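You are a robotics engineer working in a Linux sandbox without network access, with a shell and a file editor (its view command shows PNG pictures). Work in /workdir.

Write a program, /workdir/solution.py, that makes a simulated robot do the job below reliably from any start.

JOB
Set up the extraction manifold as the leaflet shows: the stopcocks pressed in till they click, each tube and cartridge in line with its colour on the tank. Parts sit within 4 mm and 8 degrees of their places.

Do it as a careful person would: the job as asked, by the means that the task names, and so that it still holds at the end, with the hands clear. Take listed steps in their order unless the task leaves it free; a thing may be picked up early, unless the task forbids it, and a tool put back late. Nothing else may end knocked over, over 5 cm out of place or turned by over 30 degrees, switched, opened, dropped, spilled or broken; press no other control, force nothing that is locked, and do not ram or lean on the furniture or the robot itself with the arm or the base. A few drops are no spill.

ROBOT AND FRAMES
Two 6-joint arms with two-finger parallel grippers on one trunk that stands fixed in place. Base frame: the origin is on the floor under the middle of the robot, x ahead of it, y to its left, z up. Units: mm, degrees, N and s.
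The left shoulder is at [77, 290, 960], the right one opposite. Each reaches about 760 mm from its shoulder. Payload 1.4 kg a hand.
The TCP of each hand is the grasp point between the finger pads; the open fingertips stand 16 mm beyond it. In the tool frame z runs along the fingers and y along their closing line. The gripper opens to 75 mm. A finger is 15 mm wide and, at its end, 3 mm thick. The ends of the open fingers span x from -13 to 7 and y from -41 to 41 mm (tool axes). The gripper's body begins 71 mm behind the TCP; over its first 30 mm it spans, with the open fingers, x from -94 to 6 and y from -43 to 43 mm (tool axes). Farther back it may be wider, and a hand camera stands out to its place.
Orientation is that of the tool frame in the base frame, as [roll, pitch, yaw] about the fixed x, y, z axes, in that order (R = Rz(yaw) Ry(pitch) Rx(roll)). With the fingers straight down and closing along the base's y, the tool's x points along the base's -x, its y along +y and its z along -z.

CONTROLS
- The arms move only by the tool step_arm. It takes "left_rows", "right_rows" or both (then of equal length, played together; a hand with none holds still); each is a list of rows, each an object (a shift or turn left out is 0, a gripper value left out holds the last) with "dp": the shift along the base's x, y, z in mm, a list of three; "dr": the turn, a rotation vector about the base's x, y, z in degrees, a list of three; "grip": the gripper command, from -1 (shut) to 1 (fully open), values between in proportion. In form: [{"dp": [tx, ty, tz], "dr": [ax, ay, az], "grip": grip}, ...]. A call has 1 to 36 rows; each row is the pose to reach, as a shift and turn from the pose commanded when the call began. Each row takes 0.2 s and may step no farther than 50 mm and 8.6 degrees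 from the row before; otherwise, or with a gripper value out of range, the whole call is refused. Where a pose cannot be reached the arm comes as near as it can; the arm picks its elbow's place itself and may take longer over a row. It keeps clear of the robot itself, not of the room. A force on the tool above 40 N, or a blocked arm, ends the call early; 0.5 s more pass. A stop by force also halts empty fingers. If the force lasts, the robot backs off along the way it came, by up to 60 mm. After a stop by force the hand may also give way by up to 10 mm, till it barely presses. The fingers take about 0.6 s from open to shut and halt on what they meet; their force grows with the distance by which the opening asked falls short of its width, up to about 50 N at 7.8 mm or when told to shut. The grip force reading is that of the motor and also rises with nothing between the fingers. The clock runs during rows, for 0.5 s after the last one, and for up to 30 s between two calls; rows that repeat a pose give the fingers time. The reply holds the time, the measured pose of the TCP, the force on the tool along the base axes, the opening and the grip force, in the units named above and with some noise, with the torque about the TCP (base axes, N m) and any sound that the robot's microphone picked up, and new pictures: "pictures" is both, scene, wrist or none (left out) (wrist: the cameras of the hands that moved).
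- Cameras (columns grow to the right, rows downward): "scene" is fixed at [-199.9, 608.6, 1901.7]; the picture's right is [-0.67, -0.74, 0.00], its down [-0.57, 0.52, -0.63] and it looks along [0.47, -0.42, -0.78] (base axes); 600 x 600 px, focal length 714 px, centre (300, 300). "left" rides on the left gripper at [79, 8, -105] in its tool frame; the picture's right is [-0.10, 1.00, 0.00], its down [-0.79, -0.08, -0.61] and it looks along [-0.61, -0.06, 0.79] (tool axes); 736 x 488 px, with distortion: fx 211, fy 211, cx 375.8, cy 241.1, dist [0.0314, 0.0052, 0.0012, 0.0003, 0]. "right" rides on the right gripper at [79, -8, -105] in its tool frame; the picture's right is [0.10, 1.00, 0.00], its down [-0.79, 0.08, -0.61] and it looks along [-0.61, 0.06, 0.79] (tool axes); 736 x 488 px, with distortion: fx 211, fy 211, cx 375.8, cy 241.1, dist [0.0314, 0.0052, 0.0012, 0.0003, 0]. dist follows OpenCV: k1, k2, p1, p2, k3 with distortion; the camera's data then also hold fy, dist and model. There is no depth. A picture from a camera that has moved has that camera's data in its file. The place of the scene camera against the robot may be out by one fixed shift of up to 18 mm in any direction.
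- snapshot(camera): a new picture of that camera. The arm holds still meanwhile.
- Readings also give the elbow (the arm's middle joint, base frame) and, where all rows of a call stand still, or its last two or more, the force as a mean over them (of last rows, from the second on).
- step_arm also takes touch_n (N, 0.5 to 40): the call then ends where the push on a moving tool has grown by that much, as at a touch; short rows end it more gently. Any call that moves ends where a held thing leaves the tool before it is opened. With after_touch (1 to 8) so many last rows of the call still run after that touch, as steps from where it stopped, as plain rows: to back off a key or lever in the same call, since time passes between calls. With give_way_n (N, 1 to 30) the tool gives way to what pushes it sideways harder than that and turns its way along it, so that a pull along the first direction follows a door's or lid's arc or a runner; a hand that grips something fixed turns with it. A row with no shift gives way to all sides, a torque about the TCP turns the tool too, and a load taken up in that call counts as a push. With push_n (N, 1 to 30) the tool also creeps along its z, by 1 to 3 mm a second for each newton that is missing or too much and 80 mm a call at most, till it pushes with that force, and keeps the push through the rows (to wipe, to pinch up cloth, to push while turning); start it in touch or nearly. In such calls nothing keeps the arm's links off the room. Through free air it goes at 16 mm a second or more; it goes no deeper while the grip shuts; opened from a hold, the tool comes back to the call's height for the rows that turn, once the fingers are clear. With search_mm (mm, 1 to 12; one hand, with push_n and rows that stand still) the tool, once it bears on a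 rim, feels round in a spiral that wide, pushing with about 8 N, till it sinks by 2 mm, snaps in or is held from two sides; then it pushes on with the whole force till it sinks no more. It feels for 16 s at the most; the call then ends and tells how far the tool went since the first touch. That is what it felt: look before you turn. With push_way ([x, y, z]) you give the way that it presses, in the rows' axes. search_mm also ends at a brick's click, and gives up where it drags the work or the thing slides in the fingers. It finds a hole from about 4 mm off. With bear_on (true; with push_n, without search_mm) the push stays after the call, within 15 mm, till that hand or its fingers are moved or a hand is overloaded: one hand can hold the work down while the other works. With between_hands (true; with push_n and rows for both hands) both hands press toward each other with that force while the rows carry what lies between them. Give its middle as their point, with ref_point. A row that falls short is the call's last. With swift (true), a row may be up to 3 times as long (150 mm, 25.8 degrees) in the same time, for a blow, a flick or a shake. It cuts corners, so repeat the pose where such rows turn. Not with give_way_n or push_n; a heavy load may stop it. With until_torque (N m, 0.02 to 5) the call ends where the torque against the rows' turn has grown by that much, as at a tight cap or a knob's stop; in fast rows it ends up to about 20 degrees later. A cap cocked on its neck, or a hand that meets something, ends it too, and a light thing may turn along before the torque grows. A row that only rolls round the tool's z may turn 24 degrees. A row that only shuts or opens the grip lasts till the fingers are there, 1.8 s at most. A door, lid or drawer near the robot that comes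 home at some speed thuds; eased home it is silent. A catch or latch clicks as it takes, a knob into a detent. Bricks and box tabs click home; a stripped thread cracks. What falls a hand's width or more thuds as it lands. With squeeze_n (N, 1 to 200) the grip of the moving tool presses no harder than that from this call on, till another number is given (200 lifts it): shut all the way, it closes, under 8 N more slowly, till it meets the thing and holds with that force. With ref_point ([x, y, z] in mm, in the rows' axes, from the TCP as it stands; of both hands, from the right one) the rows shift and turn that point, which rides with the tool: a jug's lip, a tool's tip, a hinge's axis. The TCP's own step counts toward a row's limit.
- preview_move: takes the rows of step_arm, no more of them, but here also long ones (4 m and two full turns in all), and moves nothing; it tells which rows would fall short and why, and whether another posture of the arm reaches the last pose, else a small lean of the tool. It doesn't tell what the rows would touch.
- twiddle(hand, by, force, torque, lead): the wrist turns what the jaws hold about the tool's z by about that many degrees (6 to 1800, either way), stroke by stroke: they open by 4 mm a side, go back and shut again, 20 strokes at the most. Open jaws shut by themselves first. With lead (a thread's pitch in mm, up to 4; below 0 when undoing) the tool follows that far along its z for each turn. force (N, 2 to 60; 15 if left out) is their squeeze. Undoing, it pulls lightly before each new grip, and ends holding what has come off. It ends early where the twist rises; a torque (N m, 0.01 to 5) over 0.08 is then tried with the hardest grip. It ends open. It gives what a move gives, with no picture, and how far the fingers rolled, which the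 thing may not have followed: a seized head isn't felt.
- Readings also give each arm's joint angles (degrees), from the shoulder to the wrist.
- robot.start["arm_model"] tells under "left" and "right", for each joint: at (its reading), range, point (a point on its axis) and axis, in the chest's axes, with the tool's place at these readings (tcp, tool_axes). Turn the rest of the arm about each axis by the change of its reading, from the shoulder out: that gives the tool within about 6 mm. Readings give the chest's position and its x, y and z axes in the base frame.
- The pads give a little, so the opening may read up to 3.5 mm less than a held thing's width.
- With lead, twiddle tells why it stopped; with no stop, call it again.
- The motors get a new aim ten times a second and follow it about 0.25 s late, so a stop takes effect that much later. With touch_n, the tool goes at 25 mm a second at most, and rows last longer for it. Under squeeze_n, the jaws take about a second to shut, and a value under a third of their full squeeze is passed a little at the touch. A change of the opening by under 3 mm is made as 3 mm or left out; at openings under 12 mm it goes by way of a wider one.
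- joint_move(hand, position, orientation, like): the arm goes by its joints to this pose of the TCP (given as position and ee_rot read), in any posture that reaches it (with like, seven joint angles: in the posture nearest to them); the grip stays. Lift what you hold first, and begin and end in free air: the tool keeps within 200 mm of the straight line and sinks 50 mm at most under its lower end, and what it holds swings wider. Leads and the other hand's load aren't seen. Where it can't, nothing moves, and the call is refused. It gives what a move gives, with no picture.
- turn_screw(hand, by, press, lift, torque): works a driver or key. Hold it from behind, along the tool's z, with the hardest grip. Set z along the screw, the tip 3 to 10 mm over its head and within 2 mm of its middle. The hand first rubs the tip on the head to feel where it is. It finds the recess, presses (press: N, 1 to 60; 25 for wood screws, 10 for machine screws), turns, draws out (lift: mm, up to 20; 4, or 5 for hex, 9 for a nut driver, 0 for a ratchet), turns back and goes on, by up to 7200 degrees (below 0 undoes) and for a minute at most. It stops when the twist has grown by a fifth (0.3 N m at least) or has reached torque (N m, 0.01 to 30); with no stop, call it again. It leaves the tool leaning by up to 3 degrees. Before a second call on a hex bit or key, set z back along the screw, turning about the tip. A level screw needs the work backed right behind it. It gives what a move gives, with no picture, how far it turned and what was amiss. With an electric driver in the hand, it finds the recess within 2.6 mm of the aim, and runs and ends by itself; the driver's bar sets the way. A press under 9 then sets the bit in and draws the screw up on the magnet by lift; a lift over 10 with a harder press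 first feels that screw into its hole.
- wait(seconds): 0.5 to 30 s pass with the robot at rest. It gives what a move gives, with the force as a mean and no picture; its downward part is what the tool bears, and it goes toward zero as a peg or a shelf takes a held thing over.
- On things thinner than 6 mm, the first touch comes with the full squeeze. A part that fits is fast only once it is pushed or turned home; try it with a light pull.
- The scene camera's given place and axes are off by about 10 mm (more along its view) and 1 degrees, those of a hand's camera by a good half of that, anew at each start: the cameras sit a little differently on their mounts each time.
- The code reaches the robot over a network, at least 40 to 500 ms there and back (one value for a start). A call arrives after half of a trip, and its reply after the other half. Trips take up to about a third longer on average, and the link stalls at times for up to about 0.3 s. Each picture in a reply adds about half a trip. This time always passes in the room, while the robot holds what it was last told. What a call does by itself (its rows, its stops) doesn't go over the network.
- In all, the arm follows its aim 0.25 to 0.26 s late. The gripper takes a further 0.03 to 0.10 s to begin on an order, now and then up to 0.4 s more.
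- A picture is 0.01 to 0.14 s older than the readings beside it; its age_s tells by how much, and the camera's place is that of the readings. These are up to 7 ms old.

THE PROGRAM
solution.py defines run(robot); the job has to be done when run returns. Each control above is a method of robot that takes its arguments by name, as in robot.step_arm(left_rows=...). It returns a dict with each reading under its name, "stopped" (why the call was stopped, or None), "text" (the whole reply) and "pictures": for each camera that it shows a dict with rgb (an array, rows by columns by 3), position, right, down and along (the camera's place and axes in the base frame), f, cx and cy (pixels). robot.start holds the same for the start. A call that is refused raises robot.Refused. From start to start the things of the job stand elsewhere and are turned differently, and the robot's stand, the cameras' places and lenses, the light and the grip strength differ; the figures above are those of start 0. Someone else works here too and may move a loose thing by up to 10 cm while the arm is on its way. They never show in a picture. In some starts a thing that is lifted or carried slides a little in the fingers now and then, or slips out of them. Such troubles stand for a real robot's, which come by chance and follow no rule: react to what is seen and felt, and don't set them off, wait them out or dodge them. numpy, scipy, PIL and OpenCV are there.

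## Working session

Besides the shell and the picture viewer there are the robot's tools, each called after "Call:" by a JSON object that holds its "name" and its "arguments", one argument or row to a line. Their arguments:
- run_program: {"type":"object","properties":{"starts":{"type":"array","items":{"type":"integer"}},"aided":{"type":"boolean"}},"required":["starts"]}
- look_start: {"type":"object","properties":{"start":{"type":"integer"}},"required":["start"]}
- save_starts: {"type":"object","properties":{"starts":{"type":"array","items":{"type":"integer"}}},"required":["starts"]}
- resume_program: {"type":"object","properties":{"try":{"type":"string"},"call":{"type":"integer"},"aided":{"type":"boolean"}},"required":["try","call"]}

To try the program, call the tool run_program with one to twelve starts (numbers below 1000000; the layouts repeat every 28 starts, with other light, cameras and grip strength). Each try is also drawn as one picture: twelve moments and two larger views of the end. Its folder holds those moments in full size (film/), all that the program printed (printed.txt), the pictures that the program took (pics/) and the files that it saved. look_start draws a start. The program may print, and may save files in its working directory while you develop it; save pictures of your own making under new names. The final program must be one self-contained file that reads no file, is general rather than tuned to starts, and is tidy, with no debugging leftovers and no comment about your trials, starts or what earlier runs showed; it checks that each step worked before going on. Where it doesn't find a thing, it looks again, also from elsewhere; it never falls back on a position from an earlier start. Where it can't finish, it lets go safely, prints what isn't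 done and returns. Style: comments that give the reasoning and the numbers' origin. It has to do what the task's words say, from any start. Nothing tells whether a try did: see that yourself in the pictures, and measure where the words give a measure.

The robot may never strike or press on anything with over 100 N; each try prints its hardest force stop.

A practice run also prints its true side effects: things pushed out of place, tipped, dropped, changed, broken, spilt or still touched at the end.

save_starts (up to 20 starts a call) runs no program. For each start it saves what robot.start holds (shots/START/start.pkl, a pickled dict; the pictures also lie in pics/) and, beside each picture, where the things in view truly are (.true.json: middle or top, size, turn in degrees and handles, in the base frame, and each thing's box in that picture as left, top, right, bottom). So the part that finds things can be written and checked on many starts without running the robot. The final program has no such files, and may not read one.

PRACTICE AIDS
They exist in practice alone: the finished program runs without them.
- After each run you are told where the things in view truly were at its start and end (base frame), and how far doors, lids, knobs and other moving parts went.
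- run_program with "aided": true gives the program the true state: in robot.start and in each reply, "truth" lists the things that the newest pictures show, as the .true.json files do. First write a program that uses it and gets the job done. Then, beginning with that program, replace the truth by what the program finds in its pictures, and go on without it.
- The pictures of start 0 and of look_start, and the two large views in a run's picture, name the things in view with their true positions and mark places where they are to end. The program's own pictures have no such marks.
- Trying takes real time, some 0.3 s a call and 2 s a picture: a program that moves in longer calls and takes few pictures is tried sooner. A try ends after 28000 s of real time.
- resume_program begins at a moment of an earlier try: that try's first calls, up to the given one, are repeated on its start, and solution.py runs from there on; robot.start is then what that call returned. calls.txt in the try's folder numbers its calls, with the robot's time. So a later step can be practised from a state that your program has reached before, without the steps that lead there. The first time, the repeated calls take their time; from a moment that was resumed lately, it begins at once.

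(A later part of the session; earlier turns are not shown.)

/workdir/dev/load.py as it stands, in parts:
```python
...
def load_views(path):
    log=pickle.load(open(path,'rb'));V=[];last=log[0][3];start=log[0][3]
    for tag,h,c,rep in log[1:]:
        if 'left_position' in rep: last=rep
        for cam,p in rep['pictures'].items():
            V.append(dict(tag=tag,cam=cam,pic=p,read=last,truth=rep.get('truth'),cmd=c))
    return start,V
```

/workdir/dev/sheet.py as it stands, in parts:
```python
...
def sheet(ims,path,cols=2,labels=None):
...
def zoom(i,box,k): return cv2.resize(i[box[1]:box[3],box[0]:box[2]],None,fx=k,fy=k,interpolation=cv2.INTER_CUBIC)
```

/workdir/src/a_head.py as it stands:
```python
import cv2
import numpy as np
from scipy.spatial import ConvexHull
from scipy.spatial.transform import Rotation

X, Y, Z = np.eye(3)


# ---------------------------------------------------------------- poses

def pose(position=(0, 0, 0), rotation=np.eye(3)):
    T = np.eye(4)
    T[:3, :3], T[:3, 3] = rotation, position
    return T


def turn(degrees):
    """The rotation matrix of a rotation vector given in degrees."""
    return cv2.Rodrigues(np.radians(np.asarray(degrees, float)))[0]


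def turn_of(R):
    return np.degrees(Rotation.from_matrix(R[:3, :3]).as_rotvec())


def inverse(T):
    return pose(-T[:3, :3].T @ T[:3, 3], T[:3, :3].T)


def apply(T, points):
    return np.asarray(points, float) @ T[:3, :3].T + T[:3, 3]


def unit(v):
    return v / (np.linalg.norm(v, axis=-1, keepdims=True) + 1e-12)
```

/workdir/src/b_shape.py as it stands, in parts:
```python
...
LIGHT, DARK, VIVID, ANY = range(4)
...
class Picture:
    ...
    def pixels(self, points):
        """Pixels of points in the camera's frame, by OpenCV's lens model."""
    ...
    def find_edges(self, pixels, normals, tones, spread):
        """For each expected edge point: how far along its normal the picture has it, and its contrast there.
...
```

View /workdir/start0/pics/000_scene.png

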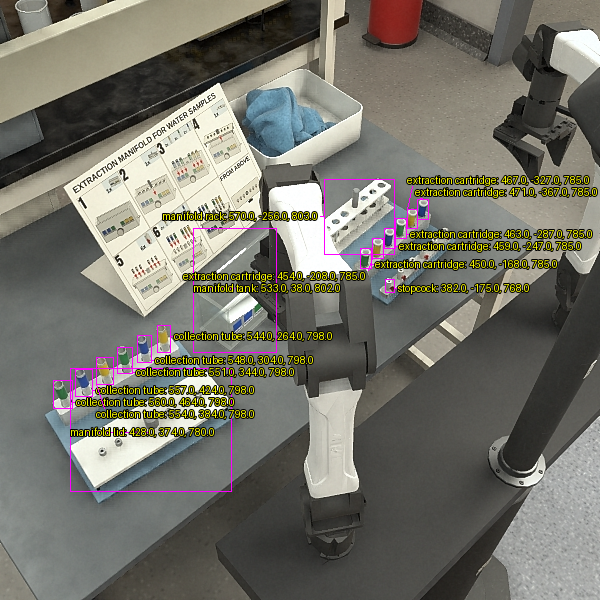

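```bash
cd /workdir && cat dev/ex2.py dev/load.py dev/sheet.py dev/gfit.py dev/gfit2.py dev/gfit3.py dev/fing0.py dev/meas.py dev/reach.py; ls tmp runs/004_start0 runs/004_start0/pics | head -150
```

```text
def run(robot):
    log=[];t0=time.time()
    L=Hand(robot,'left',log);Rr=Hand(robot,'right',log)
    log.append(('start','',None,robot.start))
    n=[0]
    def look(h,p,head,tilt,side=0,grip=None,both=False):
        n[0]+=1;tag=h.n[0]+str(n[0])
        R=hand_R(head,tilt,side)
        q,e=h.k.ik(np.array(p,float),R)
        if e>1: print('unreachable',tag,p,head,tilt);return
        h.move(np.array(p,float),R,tag=tag,grip=grip,hold=2)
        h.snap(tag)
        if both: h.snap(tag+'o','left' if h.n=='right' else 'right')
    try:
        look(L,(330,400,1000),10,0)
        for a in [((380,-270,900),0,0),((420,-300,880),-20,10),((400,-220,860),25,15),((440,-260,860),0,-5),((470,-330,900),-30,5),((470,-200,900),35,10),
                  ((400,-200,815),20,45),((400,-330,815),-15,45),((450,-260,860),0,45),((520,-260,900),0,15),((570,-250,900),20,30),((570,-300,900),-25,30),((600,-260,900),0,20),((560,-256,890),0,50),((570,-256,980),0,45),
                  ((540,-100,980),15,45),((533,38,980),9,50),((533,38,930),30,50),((533,38,900),9,45),((520,110,920),35,60),((545,-40,920),35,60),((520,110,980),35,65),((450,0,900),30,25),((440,-40,850),20,35),((480,-30,930),60,20),((400,-100,1000),40,0),((430,30,800),9,50),((400,-60,900),30,30),((450,-60,1000),0,45)]:
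            look(Rr,*a)
        # the hands look at each other
        look(L,(450,130,1060),-90,45,both=True)
        look(Rr,(450,-60,1000),0,45,grip=-1,both=True)
        look(Rr,(450,-60,1000),30,45,grip=-0.5,both=True)
        look(L,(480,100,1040),-70,45,grip=-0.5,both=True)
        look(Rr,(450,-60,1000),60,45,grip=1,both=True)
        look(L,(450,130,1060),-45,45,grip=1,both=True)
        look(Rr,(330,-400,1000),-10,0)
        for a in [((400,370,950),0,0),((450,370,880),0,10),((450,300,880),-30,10),((450,440,880),30,10),((430,370,850),0,45),((520,370,900),0,15),((550,300,890),-10,45),((560,450,890),10,45),((600,380,900),0,25),((560,400,960),0,45),((540,200,960),-10,45),
                  ((533,38,960),9,48),((533,38,900),-20,45),((545,-50,920),-20,48),((520,130,900),-20,45),((520,130,950),-50,40),((500,180,930),-70,45),((480,100,930),-50,20),((450,40,900),-20,25),((430,60,830),-10,40),((430,60,790),0,50),((450,100,950),-20,20),((650,100,950),0,48),((660,20,930),-10,48),((660,60,900),-10,55),((500,150,1000),-20,40),((330,370,900),0,30),((340,370,775),0,45),((340,300,775),25,47),((330,370,950),0,10)]:
            look(L,*a)
    finally:
        print('real',time.time()-t0)
        pickle.dump(log,open('log.pkl','wb'))
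import pickle,sys,numpy as np
from scipy.spatial.transform import Rotation as Rot
def load_views(path):
    log=pickle.load(open(path,'rb'));V=[];last=log[0][3];start=log[0][3]
    for tag,h,c,rep in log[1:]:
        if 'left_position' in rep: last=rep
        for cam,p in rep['pictures'].items():
            V.append(dict(tag=tag,cam=cam,pic=p,read=last,truth=rep.get('truth'),cmd=c))
    return start,V
import cv2,numpy as np
def sheet(ims,path,cols=2,labels=None):
    h=max(i.shape[0] for i in ims);w=max(i.shape[1] for i in ims)
    rows=(len(ims)+cols-1)//cols
    W=np.zeros((rows*h,cols*w,3),np.uint8)
    for k,i in enumerate(ims):
        if i.ndim==2: i=np.dstack([i]*3)
        i=np.ascontiguousarray(i)
        if labels: cv2.putText(i,str(labels[k]),(4,18),0,0.6,(255,0,255),2)
        W[k//cols*h:k//cols*h+i.shape[0],k%cols*w:k%cols*w+i.shape[1]]=i
    cv2.imwrite(path,W[...,::-1])
def zoom(i,box,k): return cv2.resize(i[box[1]:box[3],box[0]:box[2]],None,fx=k,fy=k,interpolation=cv2.INTER_CUBIC)
import sys,pickle,os
sys.path.insert(0,'dev')
from geo import *
from meas import get
from sheet import *
np.set_printoptions(precision=2,suppress=True,linewidth=170)
def truth_poses(tr):
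    by={}
    for t in tr: by.setdefault(t['name'],[]).append(t)
    def one(n):
        t=by[n][0];return pose([*t['centre'][:2],t['foot_top_z'][0]],turn([0,0,t['yaw']]))
    def row(n):
        P=np.array([t['centre'][:2] for t in by[n]]);m=P.mean(0);a=np.linalg.svd(P-m)[2][0];a*=np.sign(-a[1])
        return pose([*m,748],turn([0,0,np.degrees(np.arctan2(a[1],a[0]))]))
    B=dict(tank=one('manifold tank'),rack=one('manifold rack'),lid=one('manifold lid'),tubes=row('collection tube'),carts=row('extraction cartridge'))
    B['tank']=B['tank']@pose([-8,0,0]);B['cocks']=B['carts']@pose([0,-69,0]);return B
def inc(d): return pose(d[:3],turn(d[3:]))
class Run:
    def __init__(s,d):
        s.V=[v for k,v in get(d).items() if not k.endswith('o')];s.B=truth_poses(s.V[0]['truth']);s.lid0=[t['centre'] for t in s.V[0]['truth'] if 'lid' in t['name']][0]
        s.mask={}
        for c in ('left','right'):
            Gm=np.array([v['pic']['rgb'].max(2) for v in s.V if v['cam']==c])
            m=(np.percentile(Gm,70,axis=0)<100).astype(np.uint8); m[:190]=0;m[:,:140]=0;m[:,600:]=0
            s.mask[c]=cv2.dilate(m,np.ones((7,7),np.uint8))
        for v in s.V:
            v['P']=Picture(v['pic']);v['P'].rgb=None;v['T0']=pose(v['c'],v['R']);v['T']=v['T0'].copy()
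            v['lidok']=[t['centre'] for t in v['truth'] if 'lid' in t['name']][0]==s.lid0
def visible(run,v,S,name):
    B=run.B[name];eye=apply(inverse(B),v['T'][:3,3]);P,T,O,tone,ok=S[name].outline(eye)
    M=inverse(v['T'])@B;Pc=apply(M,P);uv=v['P'].pixels(Pc);ok=ok&(Pc[:,2]>30)&v['P'].shows(uv)&(np.linalg.norm(Pc,axis=1)<450)
    i=np.nonzero(ok)[0];i=i[run.mask[v['cam']][uv[i,1].astype(int),uv[i,0].astype(int)]==0]
    for n2,s2 in S.items():
        if len(i): N=inverse(run.B[n2])@B;i=i[~s2.hides(apply(N,eye),apply(N,P[i]))]
    t=unit(v['P'].pixels(apply(M,P[i]+.1*T[i]))-uv[i]);n=t[:,::-1]*(1,-1);n*=np.sign(((v['P'].pixels(apply(M,P[i]+.1*O[i]))-uv[i])*n).sum(1))[:,None]
    return i,P[i],uv[i],n,tone[i],eye
def draw(run,v,S,k=2,box=None,meas=False):
    im=cv2.resize(v['pic']['rgb'],None,fx=k,fy=k,interpolation=cv2.INTER_CUBIC)
    for name in S:
        i,P,uv,n,tone,eye=visible(run,v,S,name)
        for p in uv: cv2.circle(im,tuple(int(round(a)) for a in (p+.5)*k-.5),1 if k>2 else 0,(255,0,255),-1)
    im=im[::-1,::-1]
    return im if box is None else im[box[1]*k:box[3]*k,box[0]*k:box[2]*k]
if __name__=='__main__':
    r=Run('runs/004_start0');S={n:f(G) for n,f in SH.items()}
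    for v in r.V: v['T']=pose([0,8,0])@v['T0']
    P={v['tag']:v for v in r.V}
    sheet([draw(r,P[t],S,2,(180,150,550,400)) for t in ('r3','r10','r12','r28','l39','l43')],'tmp/s0.png',2)
from gfit import *
def skew(a): return np.array([[0,-a[2],a[1]],[a[2],0,-a[0]],[-a[1],a[0],0]])
def adj(T): R=T[:3,:3];k=np.pi/180;return np.block([[R,skew(T[:3,3])@R*k],[np.zeros((3,3)),R*k]])
def fit(runs,G,sched,G0=None,fixed=()):
    G0=dict(G0 or G);keys=[k for k in G if k not in fixed];n=len(keys);pri=[5.]*n
    def new(s): pri.extend(s);return slice(len(pri)-len(s),len(pri))
    for r in runs:
        r.B0=dict(r.B);r.sb={b:new([.3+3*(b=='tank'),.3,.02,.01,.01,.3 if b in('tank','rack','lid') else .1] if b!='cocks' else [.5,.5,.02,.01,.01,.1]) for b in r.B}
        r.sg={c:new([15]*3+[2]*3) for c in('left','right')};r.bl={c:new([.3]) for c in('left','right')}
        for v in r.V: v['s']=new([1.]*3+[.12]*3);v['Ts']=v['T'].copy()
    pri=np.array(pri);x=np.zeros(len(pri));x[:n]=[G[k]-G0[k] for k in keys];C=pose([480,0,850])
    for it,(spread,geo) in enumerate(sched):
        for i,k in enumerate(keys): G[k]=G0[k]+x[i]
        S={b:f(G) for b,f in SH.items()};dS={b:[] for b in S}
        if geo:
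            for b in S:
                for i,k in enumerate(keys):
                    s2=SH[b]({**G,k:G[k]+1e-4})
                    if s2.edges.shape==S[b].edges.shape and s2.flanks.shape==S[b].flanks.shape and (np.abs(s2.edges-S[b].edges).max()>1e-9 or (len(s2.flanks) and np.abs(s2.flanks-S[b].flanks).max()>1e-9)): dS[b].append((i,s2))
        H=np.diag(1/pri**2);g=-x/pri**2;st={b:[] for b in S}
        for r in runs:
            for b in r.B: r.B[b]=r.B0[b]@inc(x[r.sb[b]])
            for v in r.V:
                v['T']=C@inc(x[r.sg[v['cam']]])@inverse(C)@v['Ts']@inc(x[v['s']]);v['P'].rgb=v['pic']['rgb'].astype(np.float32)
                for b in S:
                    if b=='lid' and not v['lidok']: continue
                    i,P,uv,nn,tone,eye=visible(r,v,S,b)
                    if len(i)<5: continue
                    off,con,sg=v['P'].find_edges(uv,nn,tone,np.full(len(i),spread));ok=con>0
                    off=off-sg*x[r.bl[v['cam']]]
                    W=apply(r.B[b],P);Ti=inverse(v['T']);gr=np.stack([((v['P'].pixels(apply(Ti,W+.1*e))-uv)*nn).sum(1)/.1 for e in np.eye(3)],1)
                    Jt=np.c_[gr,np.cross(W,gr)];cols=[np.arange(len(pri))[s] for s in (r.sb[b],r.sg[v['cam']],v['s'],r.bl[v['cam']])]
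                    Js=[Jt@adj(r.B[b]),-Jt@adj(C),-Jt@adj(v['T']),sg[:,None]]
                    for k,s2 in dS[b]: cols.append([k]);Js.append((((s2.outline(eye)[0][i]-P)/1e-4)@r.B[b][:3,:3].T*gr).sum(1)[:,None])
                    cols=np.concatenate(cols);Jm=np.hstack(Js);c=max(.35,spread*.5);w=ok/(1+(off/c)**2)**2/max(.5,c)**2
                    H[np.ix_(cols,cols)]+=Jm.T@(Jm*w[:,None]);g[cols]+=Jm.T@(w*off);st[b].append(np.where(ok,np.abs(off),9))
                v['P'].rgb=None
        x+=np.linalg.solve(H,g)
        print(it,spread,{b:(round(np.median(np.concatenate(l)),2),round((np.concatenate(l)<1).mean(),2)) for b,l in st.items()} if it%4==3 else '',flush=True) if it%4==3 else 0
    sd=np.sqrt(np.diag(np.linalg.inv(H)))
    print(' '.join('%s=%.2f(%.2f)'%(k,G[k],sd[i]) for i,k in enumerate(keys)))
    for r in runs: print({c:(x[s],x[r.bl[c]]) for c,s in r.sg.items()},{b:x[s][[0,1,5]] for b,s in r.sb.items()})
    return G
if __name__=='__main__':
    runs=[Run('runs/004_start0'),Run('runs/004_start6')]
    for r in runs:
        for v in r.V: v['T']=pose([0,8,1])@pose([480,0,850],turn([0,-1,0]))@pose([-480,0,-850])@v['T0']
    G=fit(runs,dict(G),[(12,0)]*4+[(8,0)]*3+[(5,0)]*3+[(4,1)]*4+[(2.5,1)]*4+[(1.5,1)]*4+[(1,1)]*2)
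    pickle.dump((G,[([v['T'] for v in r.V],r.B) for r in runs]),open('tmp/gfit.pkl','wb'))
    S={n:f(G) for n,f in SH.items()};r=runs[0];P={v['tag']:v for v in r.V}
    sheet([draw(r,P[t],S,3,b) for t,b in (('r3',(180,180,430,380)),('r10',(180,180,430,380)),('r12',(200,260,450,460)),('r28',(200,150,450,350)),('l39',(200,200,450,400)),('l44',(250,200,500,400)))],'tmp/s0.png',2)
from gfit2 import *
def restore(path='tmp/gfit.pkl'):
    runs=[Run('runs/004_start0'),Run('runs/004_start6')]
    G1,st=pickle.load(open(path,'rb'))
    for r,(Ts,B) in zip(runs,st):
        r.Bfit=B
        for v,T in zip(r.V,Ts): v['T']=T
    return runs,{**G,**G1}
if __name__=='__main__':
    runs,G=restore()
    for r in runs:
        # back to the bundle-adjusted poses, moved as a whole
        A=np.array([v['T0'][:3,3] for v in r.V]);Bp=np.array([v['T'][:3,3] for v in r.V])
        R=Rotation.from_matrix([v['T'][:3,:3]@v['T0'][:3,:3].T for v in r.V]).mean().as_matrix()
        D=pose(np.median(Bp-A@R.T,0)+[0,0,3],R)
        for v in r.V: v['T']=D@v['T0']
        r.B['tank']=r.B['tank']@pose([-2,0,0])
    for k in 'lid_lo lid_top knob_top port_top rk_top post_top lab_lo lab_hi g_z tb_lo tb_hi ts_top cb_lo cb_hi cf_top cs_top ss_top sc_top h_lo h_hi'.split(): G[k]+=3
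    G.update(cf_top=75,sc_top=36,rk_top=64)
    G=fit(runs,G,[(6,0)]*3+[(3,1)]*3+[(1.5,1)]*4+[(1,1)]*2,fixed=('cf_top','sc_top','p0','p1','p2'))
    pickle.dump((G,[([v['T'] for v in r.V],r.B) for r in runs]),open('tmp/gfit3.pkl','wb'))
    S={n:f(G) for n,f in SH.items()};r=runs[1];P={v['tag']:v for v in r.V}
    sheet([draw(r,P[t],S,3,b) for t,b in (('r3',(180,180,430,380)),('r12',(200,260,450,460)))],'tmp/s0.png',2)
import sys;sys.path.insert(0,'dev')
from gfit3 import *
from sfm import Kof
r=Run('runs/004_start0');P={v['tag']:v for v in r.V}
def tool(v,h): return pose(v['read'][h+'_position'],Rotation.from_euler('xyz',v['read'][h+'_ee_rot'],degrees=True).as_matrix())
v=P['r3'];M=inverse(tool(v,'right'))@v['P'].given;M=pose([2.1,-.9,4.0],np.eye(3))@M;M[:3,:3]=turn([-.65,-.3,-.14])@M[:3,:3]
def ray(p):
    uv=np.array([735-(180+(p[0]+.5)/1.9-.5),487-(80+(p[1]+.5)/1.9-.5)])
    x=cv2.undistortPoints(uv[None,None],Kof(v['pic']),np.array(v['pic']['dist']))[0,0];return M[:3,:3]@np.r_[x,1]
c=M[:3,3];print(c)
for n,p,y in [('tipL',(234,342),37.5),('farL',(242,312),37.5),('topL',(238,57),37.5),('baseL',(122,115),37.5),('tipR',(457,358),-37.5),('farR',(453,330),-37.5),('topR',(481,122),-37.5),('baseR',(578,124),-37.5)]:
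    d=ray(p);print(n,c+d*(y-c[1])/d[1])
for n,p,q,s in [('tipL',(228,342),(308,347),1),('outL',(22,105),(163,115),1),('kinkL',(160,243),(248,250),1),('tipR',(462,358),(378,351),-1),('outR',(718,88),(538,84),-1),('baseL',(122,115),(263,117),1)]:
    a,b=ray(p),ray(q);t=np.linalg.lstsq(np.c_[a,-b],np.array([0,28*s,0.]),rcond=None)[0];print(n,c+a*t[0],c+b*t[1])
# side view from the other hand
from meas import rect
V=get('runs/004_start0');ims=[]
for t,tt in (('l31','r30'),('r32o','r32')):
    w=V[t];w['R'],w['c']=w['R'],w['c'];rr=V[tt];T=pose(rr['c'],rr['R'])@inverse(M);half=rr['read']['right_width']/2
    ims.append(rect(w,apply(T,[0,half+3,0]),T[:3,0],-T[:3,2],(-130,110),(-30,190),3,gain=(0,150)))
sheet(ims,'tmp/s0.png',2)
import sys,pickle,cv2,numpy as np
sys.path.insert(0,'dev')
from load import *
from sheet import *
from sfm import Kof
from kin import rv
def get(d):
    s,V=load_views(d+'/log.pkl')
    for v,(R,c) in zip(V,pickle.load(open(d+'/poses.pkl','rb'))): v['R'],v['c']=R,c
    return {v['tag']:v for v in V}
def proj(v,X):
    Y=(X-v['c'])@v['R'];x=Y[...,0]/Y[...,2];y=Y[...,1]/Y[...,2];p=v['pic'];k1,k2,p1,p2,k3=p['dist'];r=x*x+y*y;g=1+r*(k1+r*(k2+r*k3))
    return np.stack([p['f']*(x*g+2*p1*x*y+p2*(r+2*x*x))+p['cx'],p['fy']*(y*g+p1*(r+2*y*y)+2*p2*x*y)+p['cy']],-1)
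def rect(v,o,a,b,ra,rb,k=4,grid=10,gain=None):
    A,B=np.meshgrid(np.arange(ra[0],ra[1],1/k),np.arange(rb[1],rb[0],-1/k))
    uv=proj(v,np.array(o)+A[...,None]*a+B[...,None]*b).astype(np.float32)
    im=cv2.remap(v['pic']['rgb'],uv[...,0],uv[...,1],cv2.INTER_CUBIC)
    if gain: im=np.clip((im.astype(float)-gain[0])*255/(gain[1]-gain[0]),0,255).astype(np.uint8)
    o=im.copy()
    for t in range(int(np.ceil(ra[0]/grid))*grid,int(ra[1]),grid):
        x=int(round((t-ra[0])*k));cv2.line(o,(x,0),(x,999),(255,0,0),1)
    for t in range(int(np.ceil(rb[0]/grid))*grid,int(rb[1]),grid):
        y=int(round((rb[1]-t)*k));cv2.line(o,(0,y),(1999,y),(255,0,0),1)
    im=cv2.addWeighted(im,.7,o,.3,0)
    for t in range(int(np.ceil(ra[0]/grid/2))*grid*2,int(ra[1]),grid*2): cv2.putText(im,str(t),(int((t-ra[0])*k)-8,im.shape[0]-4),0,.4,(255,0,0),1)
    for t in range(int(np.ceil(rb[0]/grid))*grid,int(rb[1]),grid): cv2.putText(im,str(t),(0,int((rb[1]-t)*k)+3),0,.4,(255,0,0),1)
    return im
def frame(v,name):
    t=[t for t in v['truth'] if name in t['name']][0];y=np.radians(t['yaw'])
    return np.array([*t['centre'][:2],t['foot_top_z'][0]]),np.array([np.cos(y),np.sin(y),0]),np.array([-np.sin(y),np.cos(y),0])
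Z=np.array([0,0,1.])
import pickle,sys
sys.path.insert(0,'dev')
from kin import *
s=pickle.load(open('shots/0/start.pkl','rb'))
K={h:Kin(s['arm_model'][h]) for h in ('left','right')}
def show(name,h,p):
    base=np.array([60,300 if h=='left' else -300])
    az=np.degrees(np.arctan2(p[1]-base[1],p[0]-base[0]))
    print(name,h,p,'az %.0f'%az)
    for head in (0,az,az*2 if abs(az)>10 else 60, 90*np.sign(az)):
        out=[]
        for tilt in range(0,91,10):
            q,e=K[h].ik(np.array(p,float),hand_R(head,tilt))
            out.append('%4.0f'%q[2] if e<1 else '   .')
        print('   head %4.0f'%head,''.join(out))
show('rack pick','right',(620,-260,845)); show('rack high','right',(620,-260,980)); show('rack tank','right',(550,65,980))
show('tube pick','left',(600,467,835)); show('tube hi','left',(600,467,960));show('tube far','left',(527,-87,960));show('tube near','left',(540,140,960))
show('lid','left',(420,370,800));show('lid tank','left',(550,28,930))
show('cock pick','right',(360,-178,772));show('cock pick','right',(360,-378,772));show('cock far','right',(590,136,920));show('cock mid','right',(540,70,920));show('cock near','right',(530,-50,920))
show('cart far','right',(590,136,990));show('cart near','right',(530,-50,990))
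show('L cock','left',(400,-180,772));show('L cock','left',(400,-260,772));show('L port','left',(590,136,920))
runs/004_start0:
calls.txt
film
film.png
log.pkl
pics
poses.pkl
printed.txt
sfm.pkl
solution.py

runs/004_start0/pics:
000_left.json
000_left.png
000_right.json
000_right.png
000_scene.json
000_scene.png
002_left.json
002_left.png
005_right.json
005_right.png
007_right.json
007_right.png
010_right.json
010_right.png
012_right.json
012_right.png
015_right.json
015_right.png
017_right.json
017_right.png
020_right.json
020_right.png
022_right.json
022_right.png
025_right.json
025_right.png
027_right.json
027_right.png
030_right.json
030_right.png
032_right.json
032_right.png
035_right.json
035_right.png
037_right.json
037_right.png
040_right.json
040_right.png
042_right.json
042_right.png
045_right.json
045_right.png
047_right.json
047_right.png
050_right.json
050_right.png
052_right.json
052_right.png
055_right.json
055_right.png
057_right.json
057_right.png
060_right.json
060_right.png
062_right.json
062_right.png
065_right.json
065_right.png
067_right.json
067_right.png
070_right.json
070_right.png
072_right.json
072_right.png
075_left.json
075_left.png
076_right.json
076_right.png
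078_right.json
078_right.png
079_left.json
079_left.png
082_right.json
082_right.png
083_left.json
083_left.png
085_left.json
085_left.png
086_right.json
086_right.png
089_right.json
089_right.png
090_left.json
090_left.png
092_left.json
092_left.png
093_right.json
093_right.png
096_right.json
096_right.png
098_left.json
098_left.png
101_left.json
101_left.png
103_left.json
103_left.png
106_left.json
106_left.png
108_left.json
108_left.png
110_left.json
110_left.png
113_left.json
113_left.png
115_left.json
115_left.png
118_left.json
118_left.png
120_left.json
120_left.png
122_left.json
122_left.png
125_left.json
125_left.png
127_left.json
127_left.png
129_left.json
129_left.png
132_left.json
132_left.png
134_left.json
134_left.png
136_left.json
136_left.png
139_left.json
139_left.png
141_left.json
141_left.png
143_left.json
143_left.png
145_left.json
145_left.png
148_left.json
148_left.png
150_left.json
150_left.png
152_left.json
152_left.png
```

```bash
cd /workdir && cat > tmp/v.py <<'E'
import sys;sys.path.insert(0,'dev')
from load import *
from sheet import *
s,V=load_views('runs/004_start0/log.pkl')
P={v['tag']:v for v in V}
print(list(P))
sheet([P[t]['pic']['rgb'][::-1,::-1] for t in ('r8','r15','r20','l42','l48','l31')],'tmp/s0.png',2,labels=('r8','r15','r20','l42','l48','l31'))
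E
python tmp/v.py
```

```text
['l1', 'r2', 'r3', 'r4', 'r5', 'r6', 'r7', 'r8', 'r9', 'r10', 'r11', 'r12', 'r13', 'r14', 'r15', 'r16', 'r17', 'r18', 'r19', 'r20', 'r21', 'r22', 'r23', 'r24', 'r25', 'r26', 'r28', 'r29', 'r30', 'l31', 'l31o', 'r32', 'r32o', 'r33', 'r33o', 'l34', 'l34o', 'r35', 'r35o', 'l36', 'l36o', 'r37', 'l38', 'l39', 'l40', 'l41', 'l42', 'l43', 'l44', 'l45', 'l46', 'l47', 'l48', 'l49', 'l50', 'l51', 'l52', 'l53', 'l54', 'l55', 'l56', 'l57', 'l58', 'l59', 'l60', 'l62', 'l63', 'l64', 'l65', 'l66', 'l67']
```

View /workdir/tmp/s0.png

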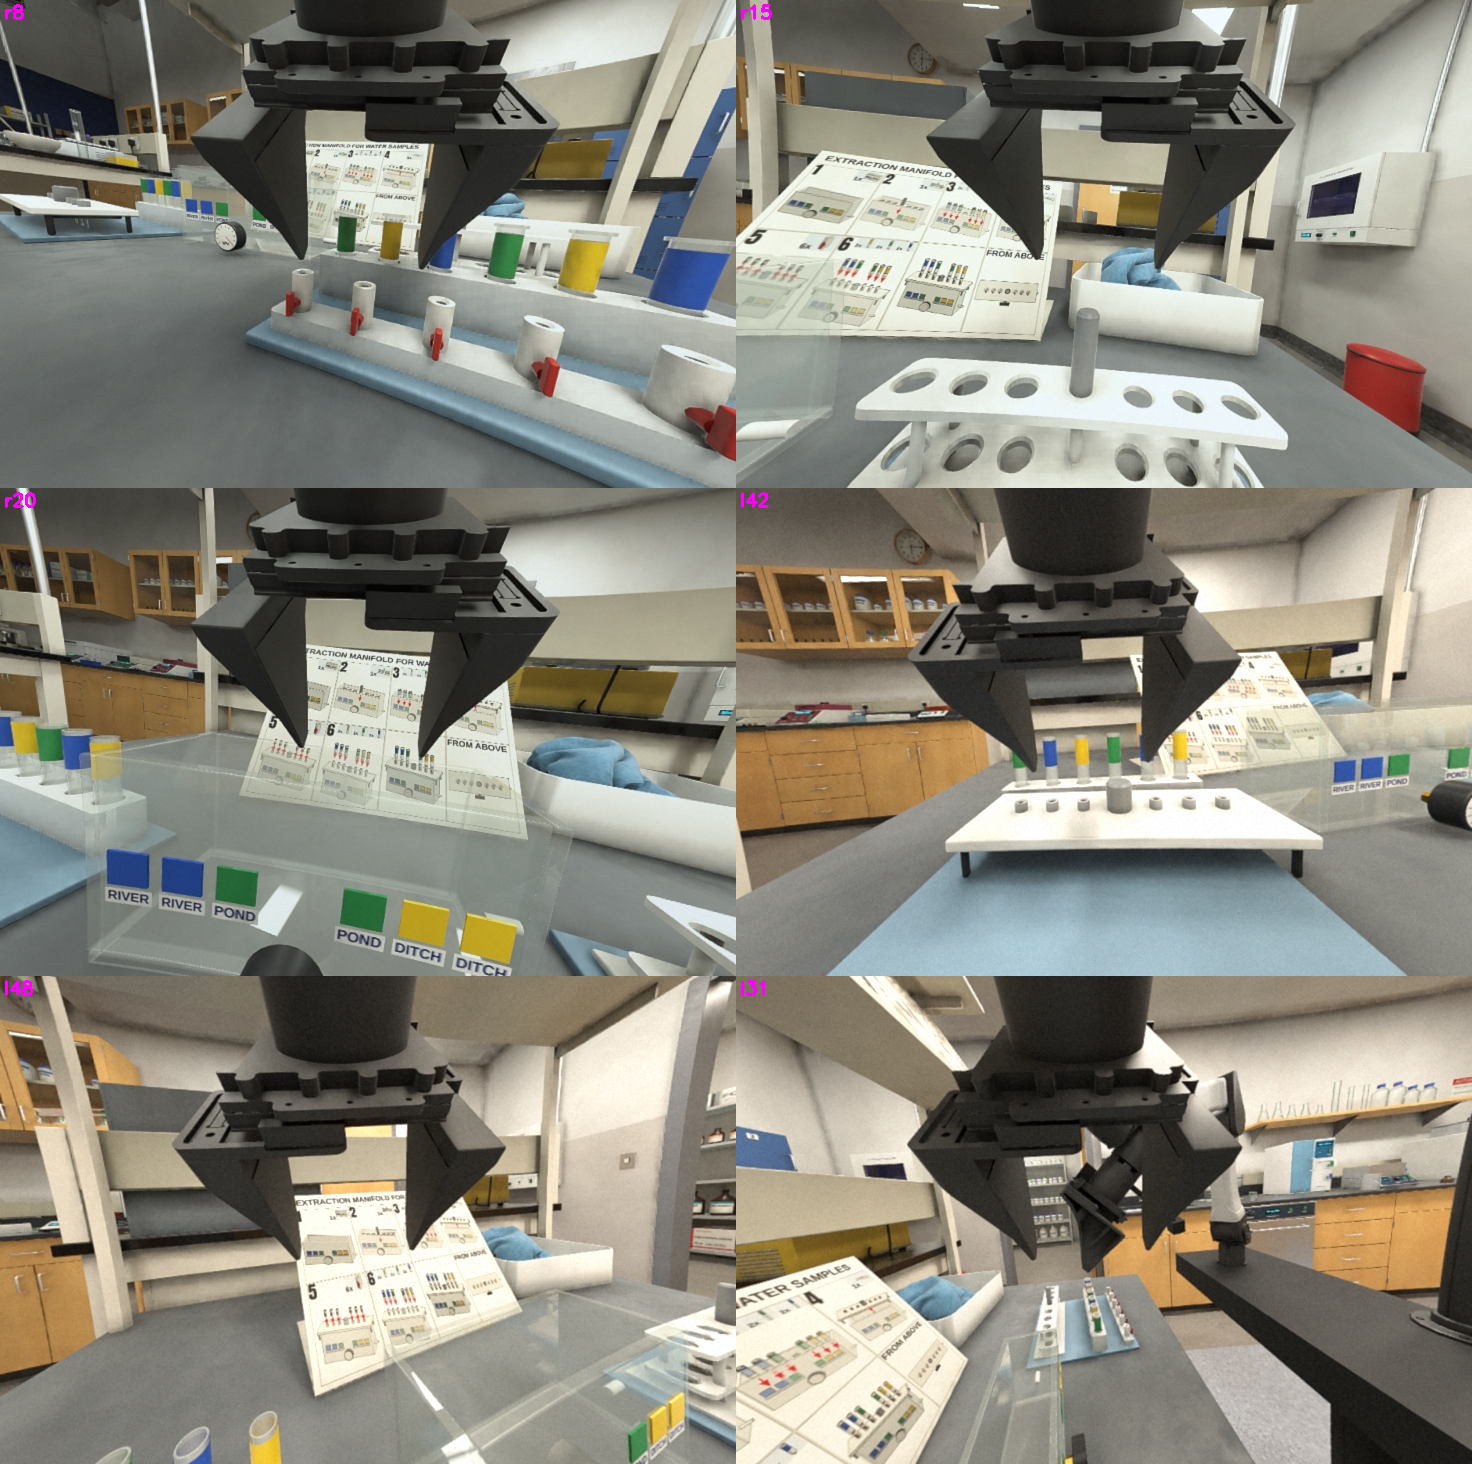

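```bash
cd /workdir && cat > tmp/v.py <<'E'
import sys;sys.path.insert(0,'dev')
from load import *
from sheet import *
s,V=load_views('runs/004_start0/log.pkl')
P={v['tag']:v for v in V}
def g(i): return (255*(i/255.)**0.5).astype(np.uint8)
T=('r3','r32','r33','l39','l34','r37')
print([(t,P[t]['read']['left_width'],P[t]['read']['right_width']) for t in T])
sheet([g(zoom(P[t]['pic']['rgb'][::-1,::-1],(185,90,585,300),2)) for t in T],'tmp/s0.png',2,labels=T)
E
python tmp/v.py
```

```text
[('r3', 75.0, 75.0), ('r32', 75.0, 0.0), ('r33', 75.0, 19.0), ('l39', 74.6, 74.8), ('l34', 18.7, 19.0), ('r37', 74.6, 74.8)]
```

View /workdir/tmp/s0.png

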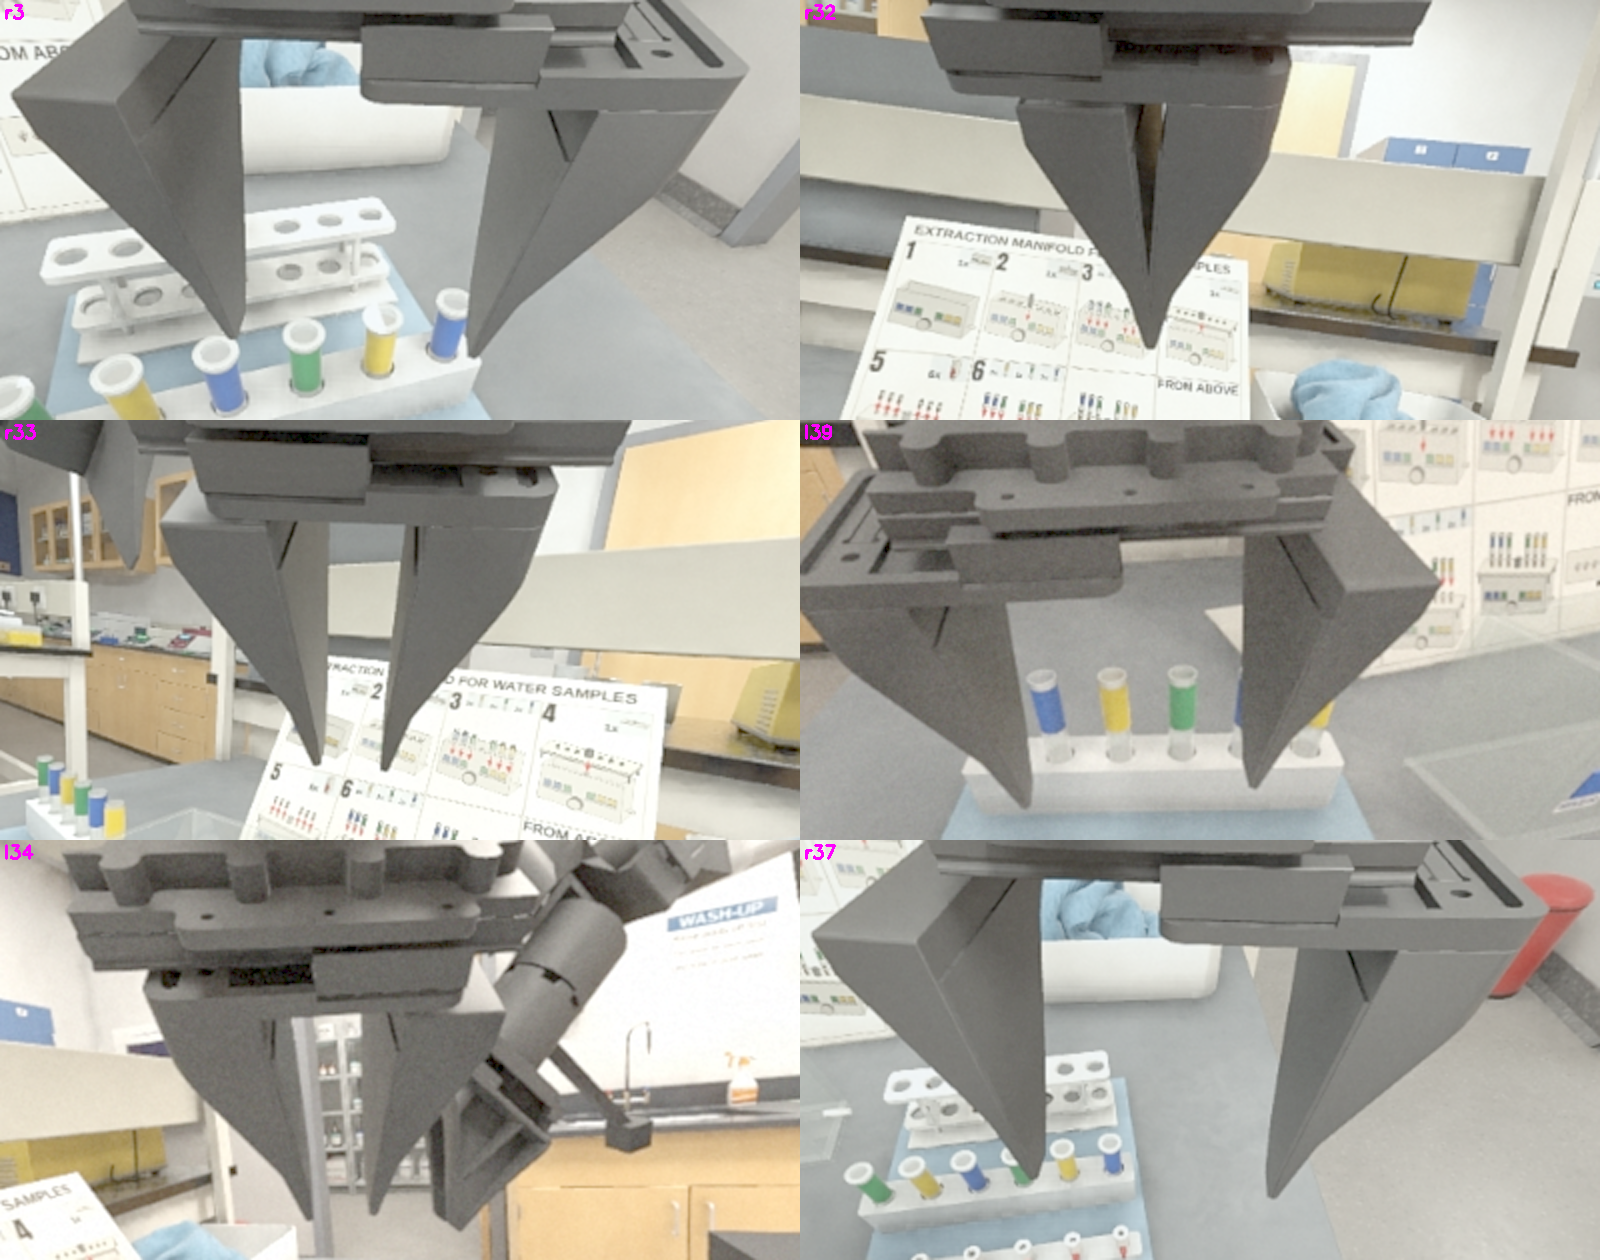

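```bash
cd /workdir && cat > dev/fing1.py <<'E'
import sys,pickle;sys.path.insert(0,'dev')
exec(open('/workdir/src/a_head.py').read()+open('/workdir/src/b_shape.py').read())
from sheet import *
np.set_printoptions(precision=2,suppress=True,linewidth=170)
def inc(d): return pose(d[:3],turn(d[3:]))
V=[]
for k in range(28):
    s=pickle.load(open(f'shots/{k}/start.pkl','rb'))
    for h in ('left','right'):
        P=Picture(s['pictures'][h]);T=pose(s[h+'_position'],Rotation.from_euler('xyz',s[h+'_ee_rot'],degrees=True).as_matrix())
        V.append(dict(k=k,h=h,P=P,M=inverse(T)@P.given,w=s[h+'_width'],d=np.zeros(6),rgb=s['pictures'][h]['rgb']))
for h in ('left','right'):
    Ms=[v['M'] for v in V if v['h']==h];R=Rotation.from_matrix([M[:3,:3] for M in Ms]).mean()
    print(h,np.mean([M[:3,3] for M in Ms],0),np.std([M[:3,3] for M in Ms],0),np.std([turn_of(R.as_matrix().T@M[:3,:3]) for M in Ms],0),R.as_matrix().T)
print([v['P'].focus[0].round() for v in V[:12]],[v['P'].middle.round() for v in V[:12]])
# chain: outer base -> tip -> inner far edge
C0=np.array([(5,25,-45),(5,20.5,-30),(5,13,-12),(5,6,5),(5,2.5,15.5),(5,0,15.5),(-6,0,13),(-25,0,-12),(-45,0,-37)],float)
def pts(C,w):
    P=[];Tn=[];
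    for sg in (1,-1):
        D=(C+[0,w/2,0])*[1,sg,1]
        for i in range(len(C)-1):
            n=[5,6,6,4,1,2,6,6][i];f=(np.arange(n)+.5)/n
            P+=list(D[i]+np.outer(f,D[i+1]-D[i]));Tn+=[unit(D[i+1]-D[i])*sg]*n
    return np.array(P),np.array(Tn)
def proj(v,C,d):
    P,T=pts(C,v['w']);M=inverse(v['M']@inc(d));uv=v['P'].pixels(apply(M,P));t=unit(v['P'].pixels(apply(M,P+.1*T))-uv)
    return uv,t[:,::-1]*(-1,1)
# coarse: shift search
for v in V:
    uv,n=proj(v,C0,v['d']);g=cv2.GaussianBlur(np.log(v['P'].rgb.mean(2)+10),(0,0),1.5);best=[]
    for dx in range(-10,11,1):
      for dy in range(-10,11,1):
        for dz in (-8,-4,0,4,8):
          if dx%2 or dy%2: continue
          d=np.r_[dx,dy,dz,0,0,0.];u,_=proj(v,C0,d);a=(u+3*n).round().astype(int);b=(u-3*n).round().astype(int)
          best.append((np.minimum(g[a[:,1],a[:,0]]-g[b[:,1],b[:,0]],.4).mean(),tuple(d)))
    v['d']=np.array(max(best)[1]);v['sc']=max(best)[0]
print(np.array([v['sc'] for v in V]))
C=C0.copy();nv=len(V);sC=np.tile([1.5,3,.5],(len(C),1));sC[5:,1]=.6;sC[6:,0]=3;sC[4:6,2]=.3;sC[5,1]=.1;sC[4:6,0]=.7
pri=np.r_[sC.ravel(),np.tile([3,3,4,.5,.5,.5,.3],nv)];x=np.zeros(len(pri));nc=C.size
for i,v in enumerate(V): x[nc+7*i:nc+7*i+6]=v['d']
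for sp in (4,4,3,3,2,2,1.5,1.5,1,1,1,1):
    H=np.diag(1/pri**2);g=-x/pri**2;C=C0+x[:nc].reshape(-1,3);st=[]
    for i,v in enumerate(V):
        d=x[nc+7*i:nc+7*i+6];uv,n=proj(v,C,d);off,con,sg=v['P'].find_edges(uv,n,np.full(len(uv),DARK),np.full(len(uv),sp));off=off-sg*x[nc+7*i+6]
        Jm=[((proj(v,C+.01*e.reshape(-1,3),d)[0]-uv)*n).sum(1)/.01 for e in np.eye(nc)]+[((proj(v,C,d+.01*e)[0]-uv)*n).sum(1)/.01 for e in np.eye(6)]+[sg]
        Jm=np.array(Jm).T;c=max(.35,sp*.5);w=(con>0)/(1+(off/c)**2)**2/max(.5,c)**2;cols=np.r_[:nc,nc+7*i:nc+7*i+7]
        H[np.ix_(cols,cols)]+=Jm.T@(Jm*w[:,None]);g[cols]+=Jm.T@(w*off);st.append(np.where(con>0,off,np.nan));v['d']=d
    x+=np.linalg.solve(H,g);print(sp,np.nanmedian(np.abs(st)),(np.abs(st)<.7).mean())
print(C);D=x[nc:].reshape(-1,7)
for j,h in enumerate(('left','right')):
    print(h,D[j::2].mean(0),D[j::2].std(0));Ms=[v['M']@inc(v['d']) for v in V if v['h']==h];R=Rotation.from_matrix([M[:3,:3] for M in Ms]).mean()
    print('  true',np.mean([M[:3,3] for M in Ms],0),np.std([M[:3,3] for M in Ms],0),np.std([turn_of(R.as_matrix().T@M[:3,:3]) for M in Ms],0))
    print(np.nanmedian(np.array(st)[j::2],0).reshape(2,-1))
print(D[:2],D[12:14])
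ims=[]
for v in V[:4]:
    im=cv2.resize(v['rgb'],None,fx=4,fy=4,interpolation=cv2.INTER_CUBIC)
    for p in proj(v,C,v['d'])[0]: cv2.circle(im,tuple(int(round(a)) for a in (p+.5)*4-.5),1,(255,0,255),-1)
    ims.append(im[::-1,::-1][560:1160,900:2000])
sheet(ims,'tmp/s0.png',2)
E
time python dev/fing1.py
```

```text
left [  79.4     7.54 -105.17] [0.67 0.8  0.2 ] [0.04 0.05 0.05] [[-0.1   1.    0.  ]
 [-0.79 -0.08 -0.61]
 [-0.61 -0.06  0.79]]
right [  78.92   -7.75 -104.37] [1.04 0.67 0.34] [0.06 0.04 0.07] [[ 0.1   1.    0.  ]
 [-0.79  0.08 -0.61]
 [-0.61  0.06  0.79]]
[np.float64(211.0), np.float64(211.0), np.float64(211.0), np.float64(211.0), np.float64(211.0), np.float64(211.0), np.float64(211.0), np.float64(211.0), np.float64(211.0), np.float64(211.0), np.float64(211.0), np.float64(211.0)] [array([376., 241.]), array([376., 241.]), array([376., 241.]), array([376., 241.]), array([376., 241.]), array([376., 241.]), array([376., 241.]), array([376., 241.]), array([376., 241.]), array([376., 241.]), array([376., 241.]), array([376., 241.])]
[0.38 0.38 0.38 0.37 0.37 0.36 0.37 0.38 0.38 0.38 0.38 0.37 0.37 0.37 0.38 0.37 0.39 0.38 0.38 0.37 0.38 0.37 0.38 0.38 0.38 0.36 0.37 0.39 0.38 0.37 0.38 0.39 0.38
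 0.38 0.3  0.38 0.38 0.36 0.37 0.38 0.38 0.38 0.38 0.37 0.36 0.38 0.39 0.38 0.37 0.35 0.38 0.38 0.38 0.39 0.38 0.38]
4 1.5231366852722432 0.22941468253968253
4 0.4963780988954478 0.6277281746031746
3 0.17595711605604403 0.9241071428571429
3 0.1161172663611065 0.9717261904761905
2 0.11040811938512268 0.9801587301587301
2 0.08996295129396101 0.9833829365079365
1.5 0.09984453602757379 0.9833829365079365
1.5 0.08811412602125021 0.9833829365079365
1 0.07772783171284961 0.984375
1 0.07047814297367773 0.9841269841269841
1 0.06904701911194809 0.9846230158730159
1 0.06914873695299315 0.9841269841269841
[[  6.97  19.6  -45.06]
 [  6.91  13.38 -30.06]
 [  6.29   6.74 -12.49]
 [  6.44   3.52   5.09]
 [  5.86   2.04  15.41]
 [  4.57  -0.08  15.54]
 [ -5.34  -0.73  13.4 ]
 [-27.08   0.02 -11.36]
 [-49.15   1.48 -36.84]]
left [-0.21  0.52  0.44 -0.01  0.08  0.04  0.02] [3.43 3.29 7.07 0.33 0.27 0.31 0.09]
  true [  78.75    7.27 -105.14] [4.99 3.56 6.11] [0.35 0.26 0.31]
[[-0.01 -0.    0.04  0.03  0.02  0.01 -0.02 -0.01 -0.01 -0.03  0.    0.06 -0.01  0.01  0.01 -0.01  0.02  0.01  0.02  0.06 -0.13  0.01  0.09 -0.01 -0.24 -0.04  0.15
   0.31  0.11 -0.05 -0.04 -0.06 -0.05  0.01  0.04  0.05]
 [-0.04  0.01  0.   -0.01 -0.01  0.02 -0.04 -0.02 -0.02 -0.02 -0.02  0.03 -0.02  0.   -0.03 -0.01 -0.05  0.01  0.03  0.1   0.    0.05 -0.    0.08 -0.2  -0.01  0.09
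   0.2   0.08 -0.09 -0.09 -0.07 -0.04 -0.02 -0.03 -0.  ]]
right [ 0.47  0.77 -0.19 -0.09  0.14 -0.01 -0.04] [2.49 3.53 7.91 0.27 0.27 0.37 0.07]
  true [  78.48   -7.23 -104.99] [5.46 2.64 6.29] [0.27 0.27 0.36]
[[ 0.02  0.03 -0.   -0.    0.02  0.01  0.01  0.01  0.02  0.02  0.06  0.08  0.03 -0.01 -0.01 -0.02 -0.    0.03  0.07  0.11 -0.04 -0.06 -0.03  0.07 -0.26 -0.02  0.25
   0.29  0.13 -0.03 -0.05 -0.07 -0.01 -0.01  0.12  0.12]
 [-0.   -0.03  0.01 -0.    0.    0.01 -0.01 -0.02 -0.03 -0.02  0.01  0.01 -0.01 -0.03 -0.01 -0.02 -0.02 -0.01  0.02  0.01 -0.13  0.    0.04 -0.06 -0.23 -0.05  0.13
   0.28  0.12 -0.09 -0.09 -0.09 -0.07 -0.02 -0.02  0.09]]
[[-2.11  6.24 -2.09 -0.54  0.04  0.11 -0.02]
 [-0.22 -4.56  2.99 -0.23  0.5   0.36 -0.13]] [[-4.11  4.2   3.57 -0.35 -0.18  0.25 -0.04]
 [ 2.01  4.12 -1.88 -0.05  0.44  0.18 -0.07]]
real	0m36.686s
user	0m36.353s
sys	0m0.497s
```

```bash
cd /workdir && cat > tmp/v.py <<'E'
import sys,pickle;sys.path.insert(0,'dev')
from sheet import *
ims=[]
for k in range(0,28):
    s=pickle.load(open(f'shots/{k}/start.pkl','rb'))
    h='left' if s['left_position'][1]<300 else 'right'
    ims.append(cv2.resize(s['pictures'][h]['rgb'][::-1,::-1][120:420],None,fx=.55,fy=.55,interpolation=cv2.INTER_AREA))
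sheet(ims,'tmp/s0.png',4,labels=range(28))
E
python tmp/v.py
```

```text
(no output)
```

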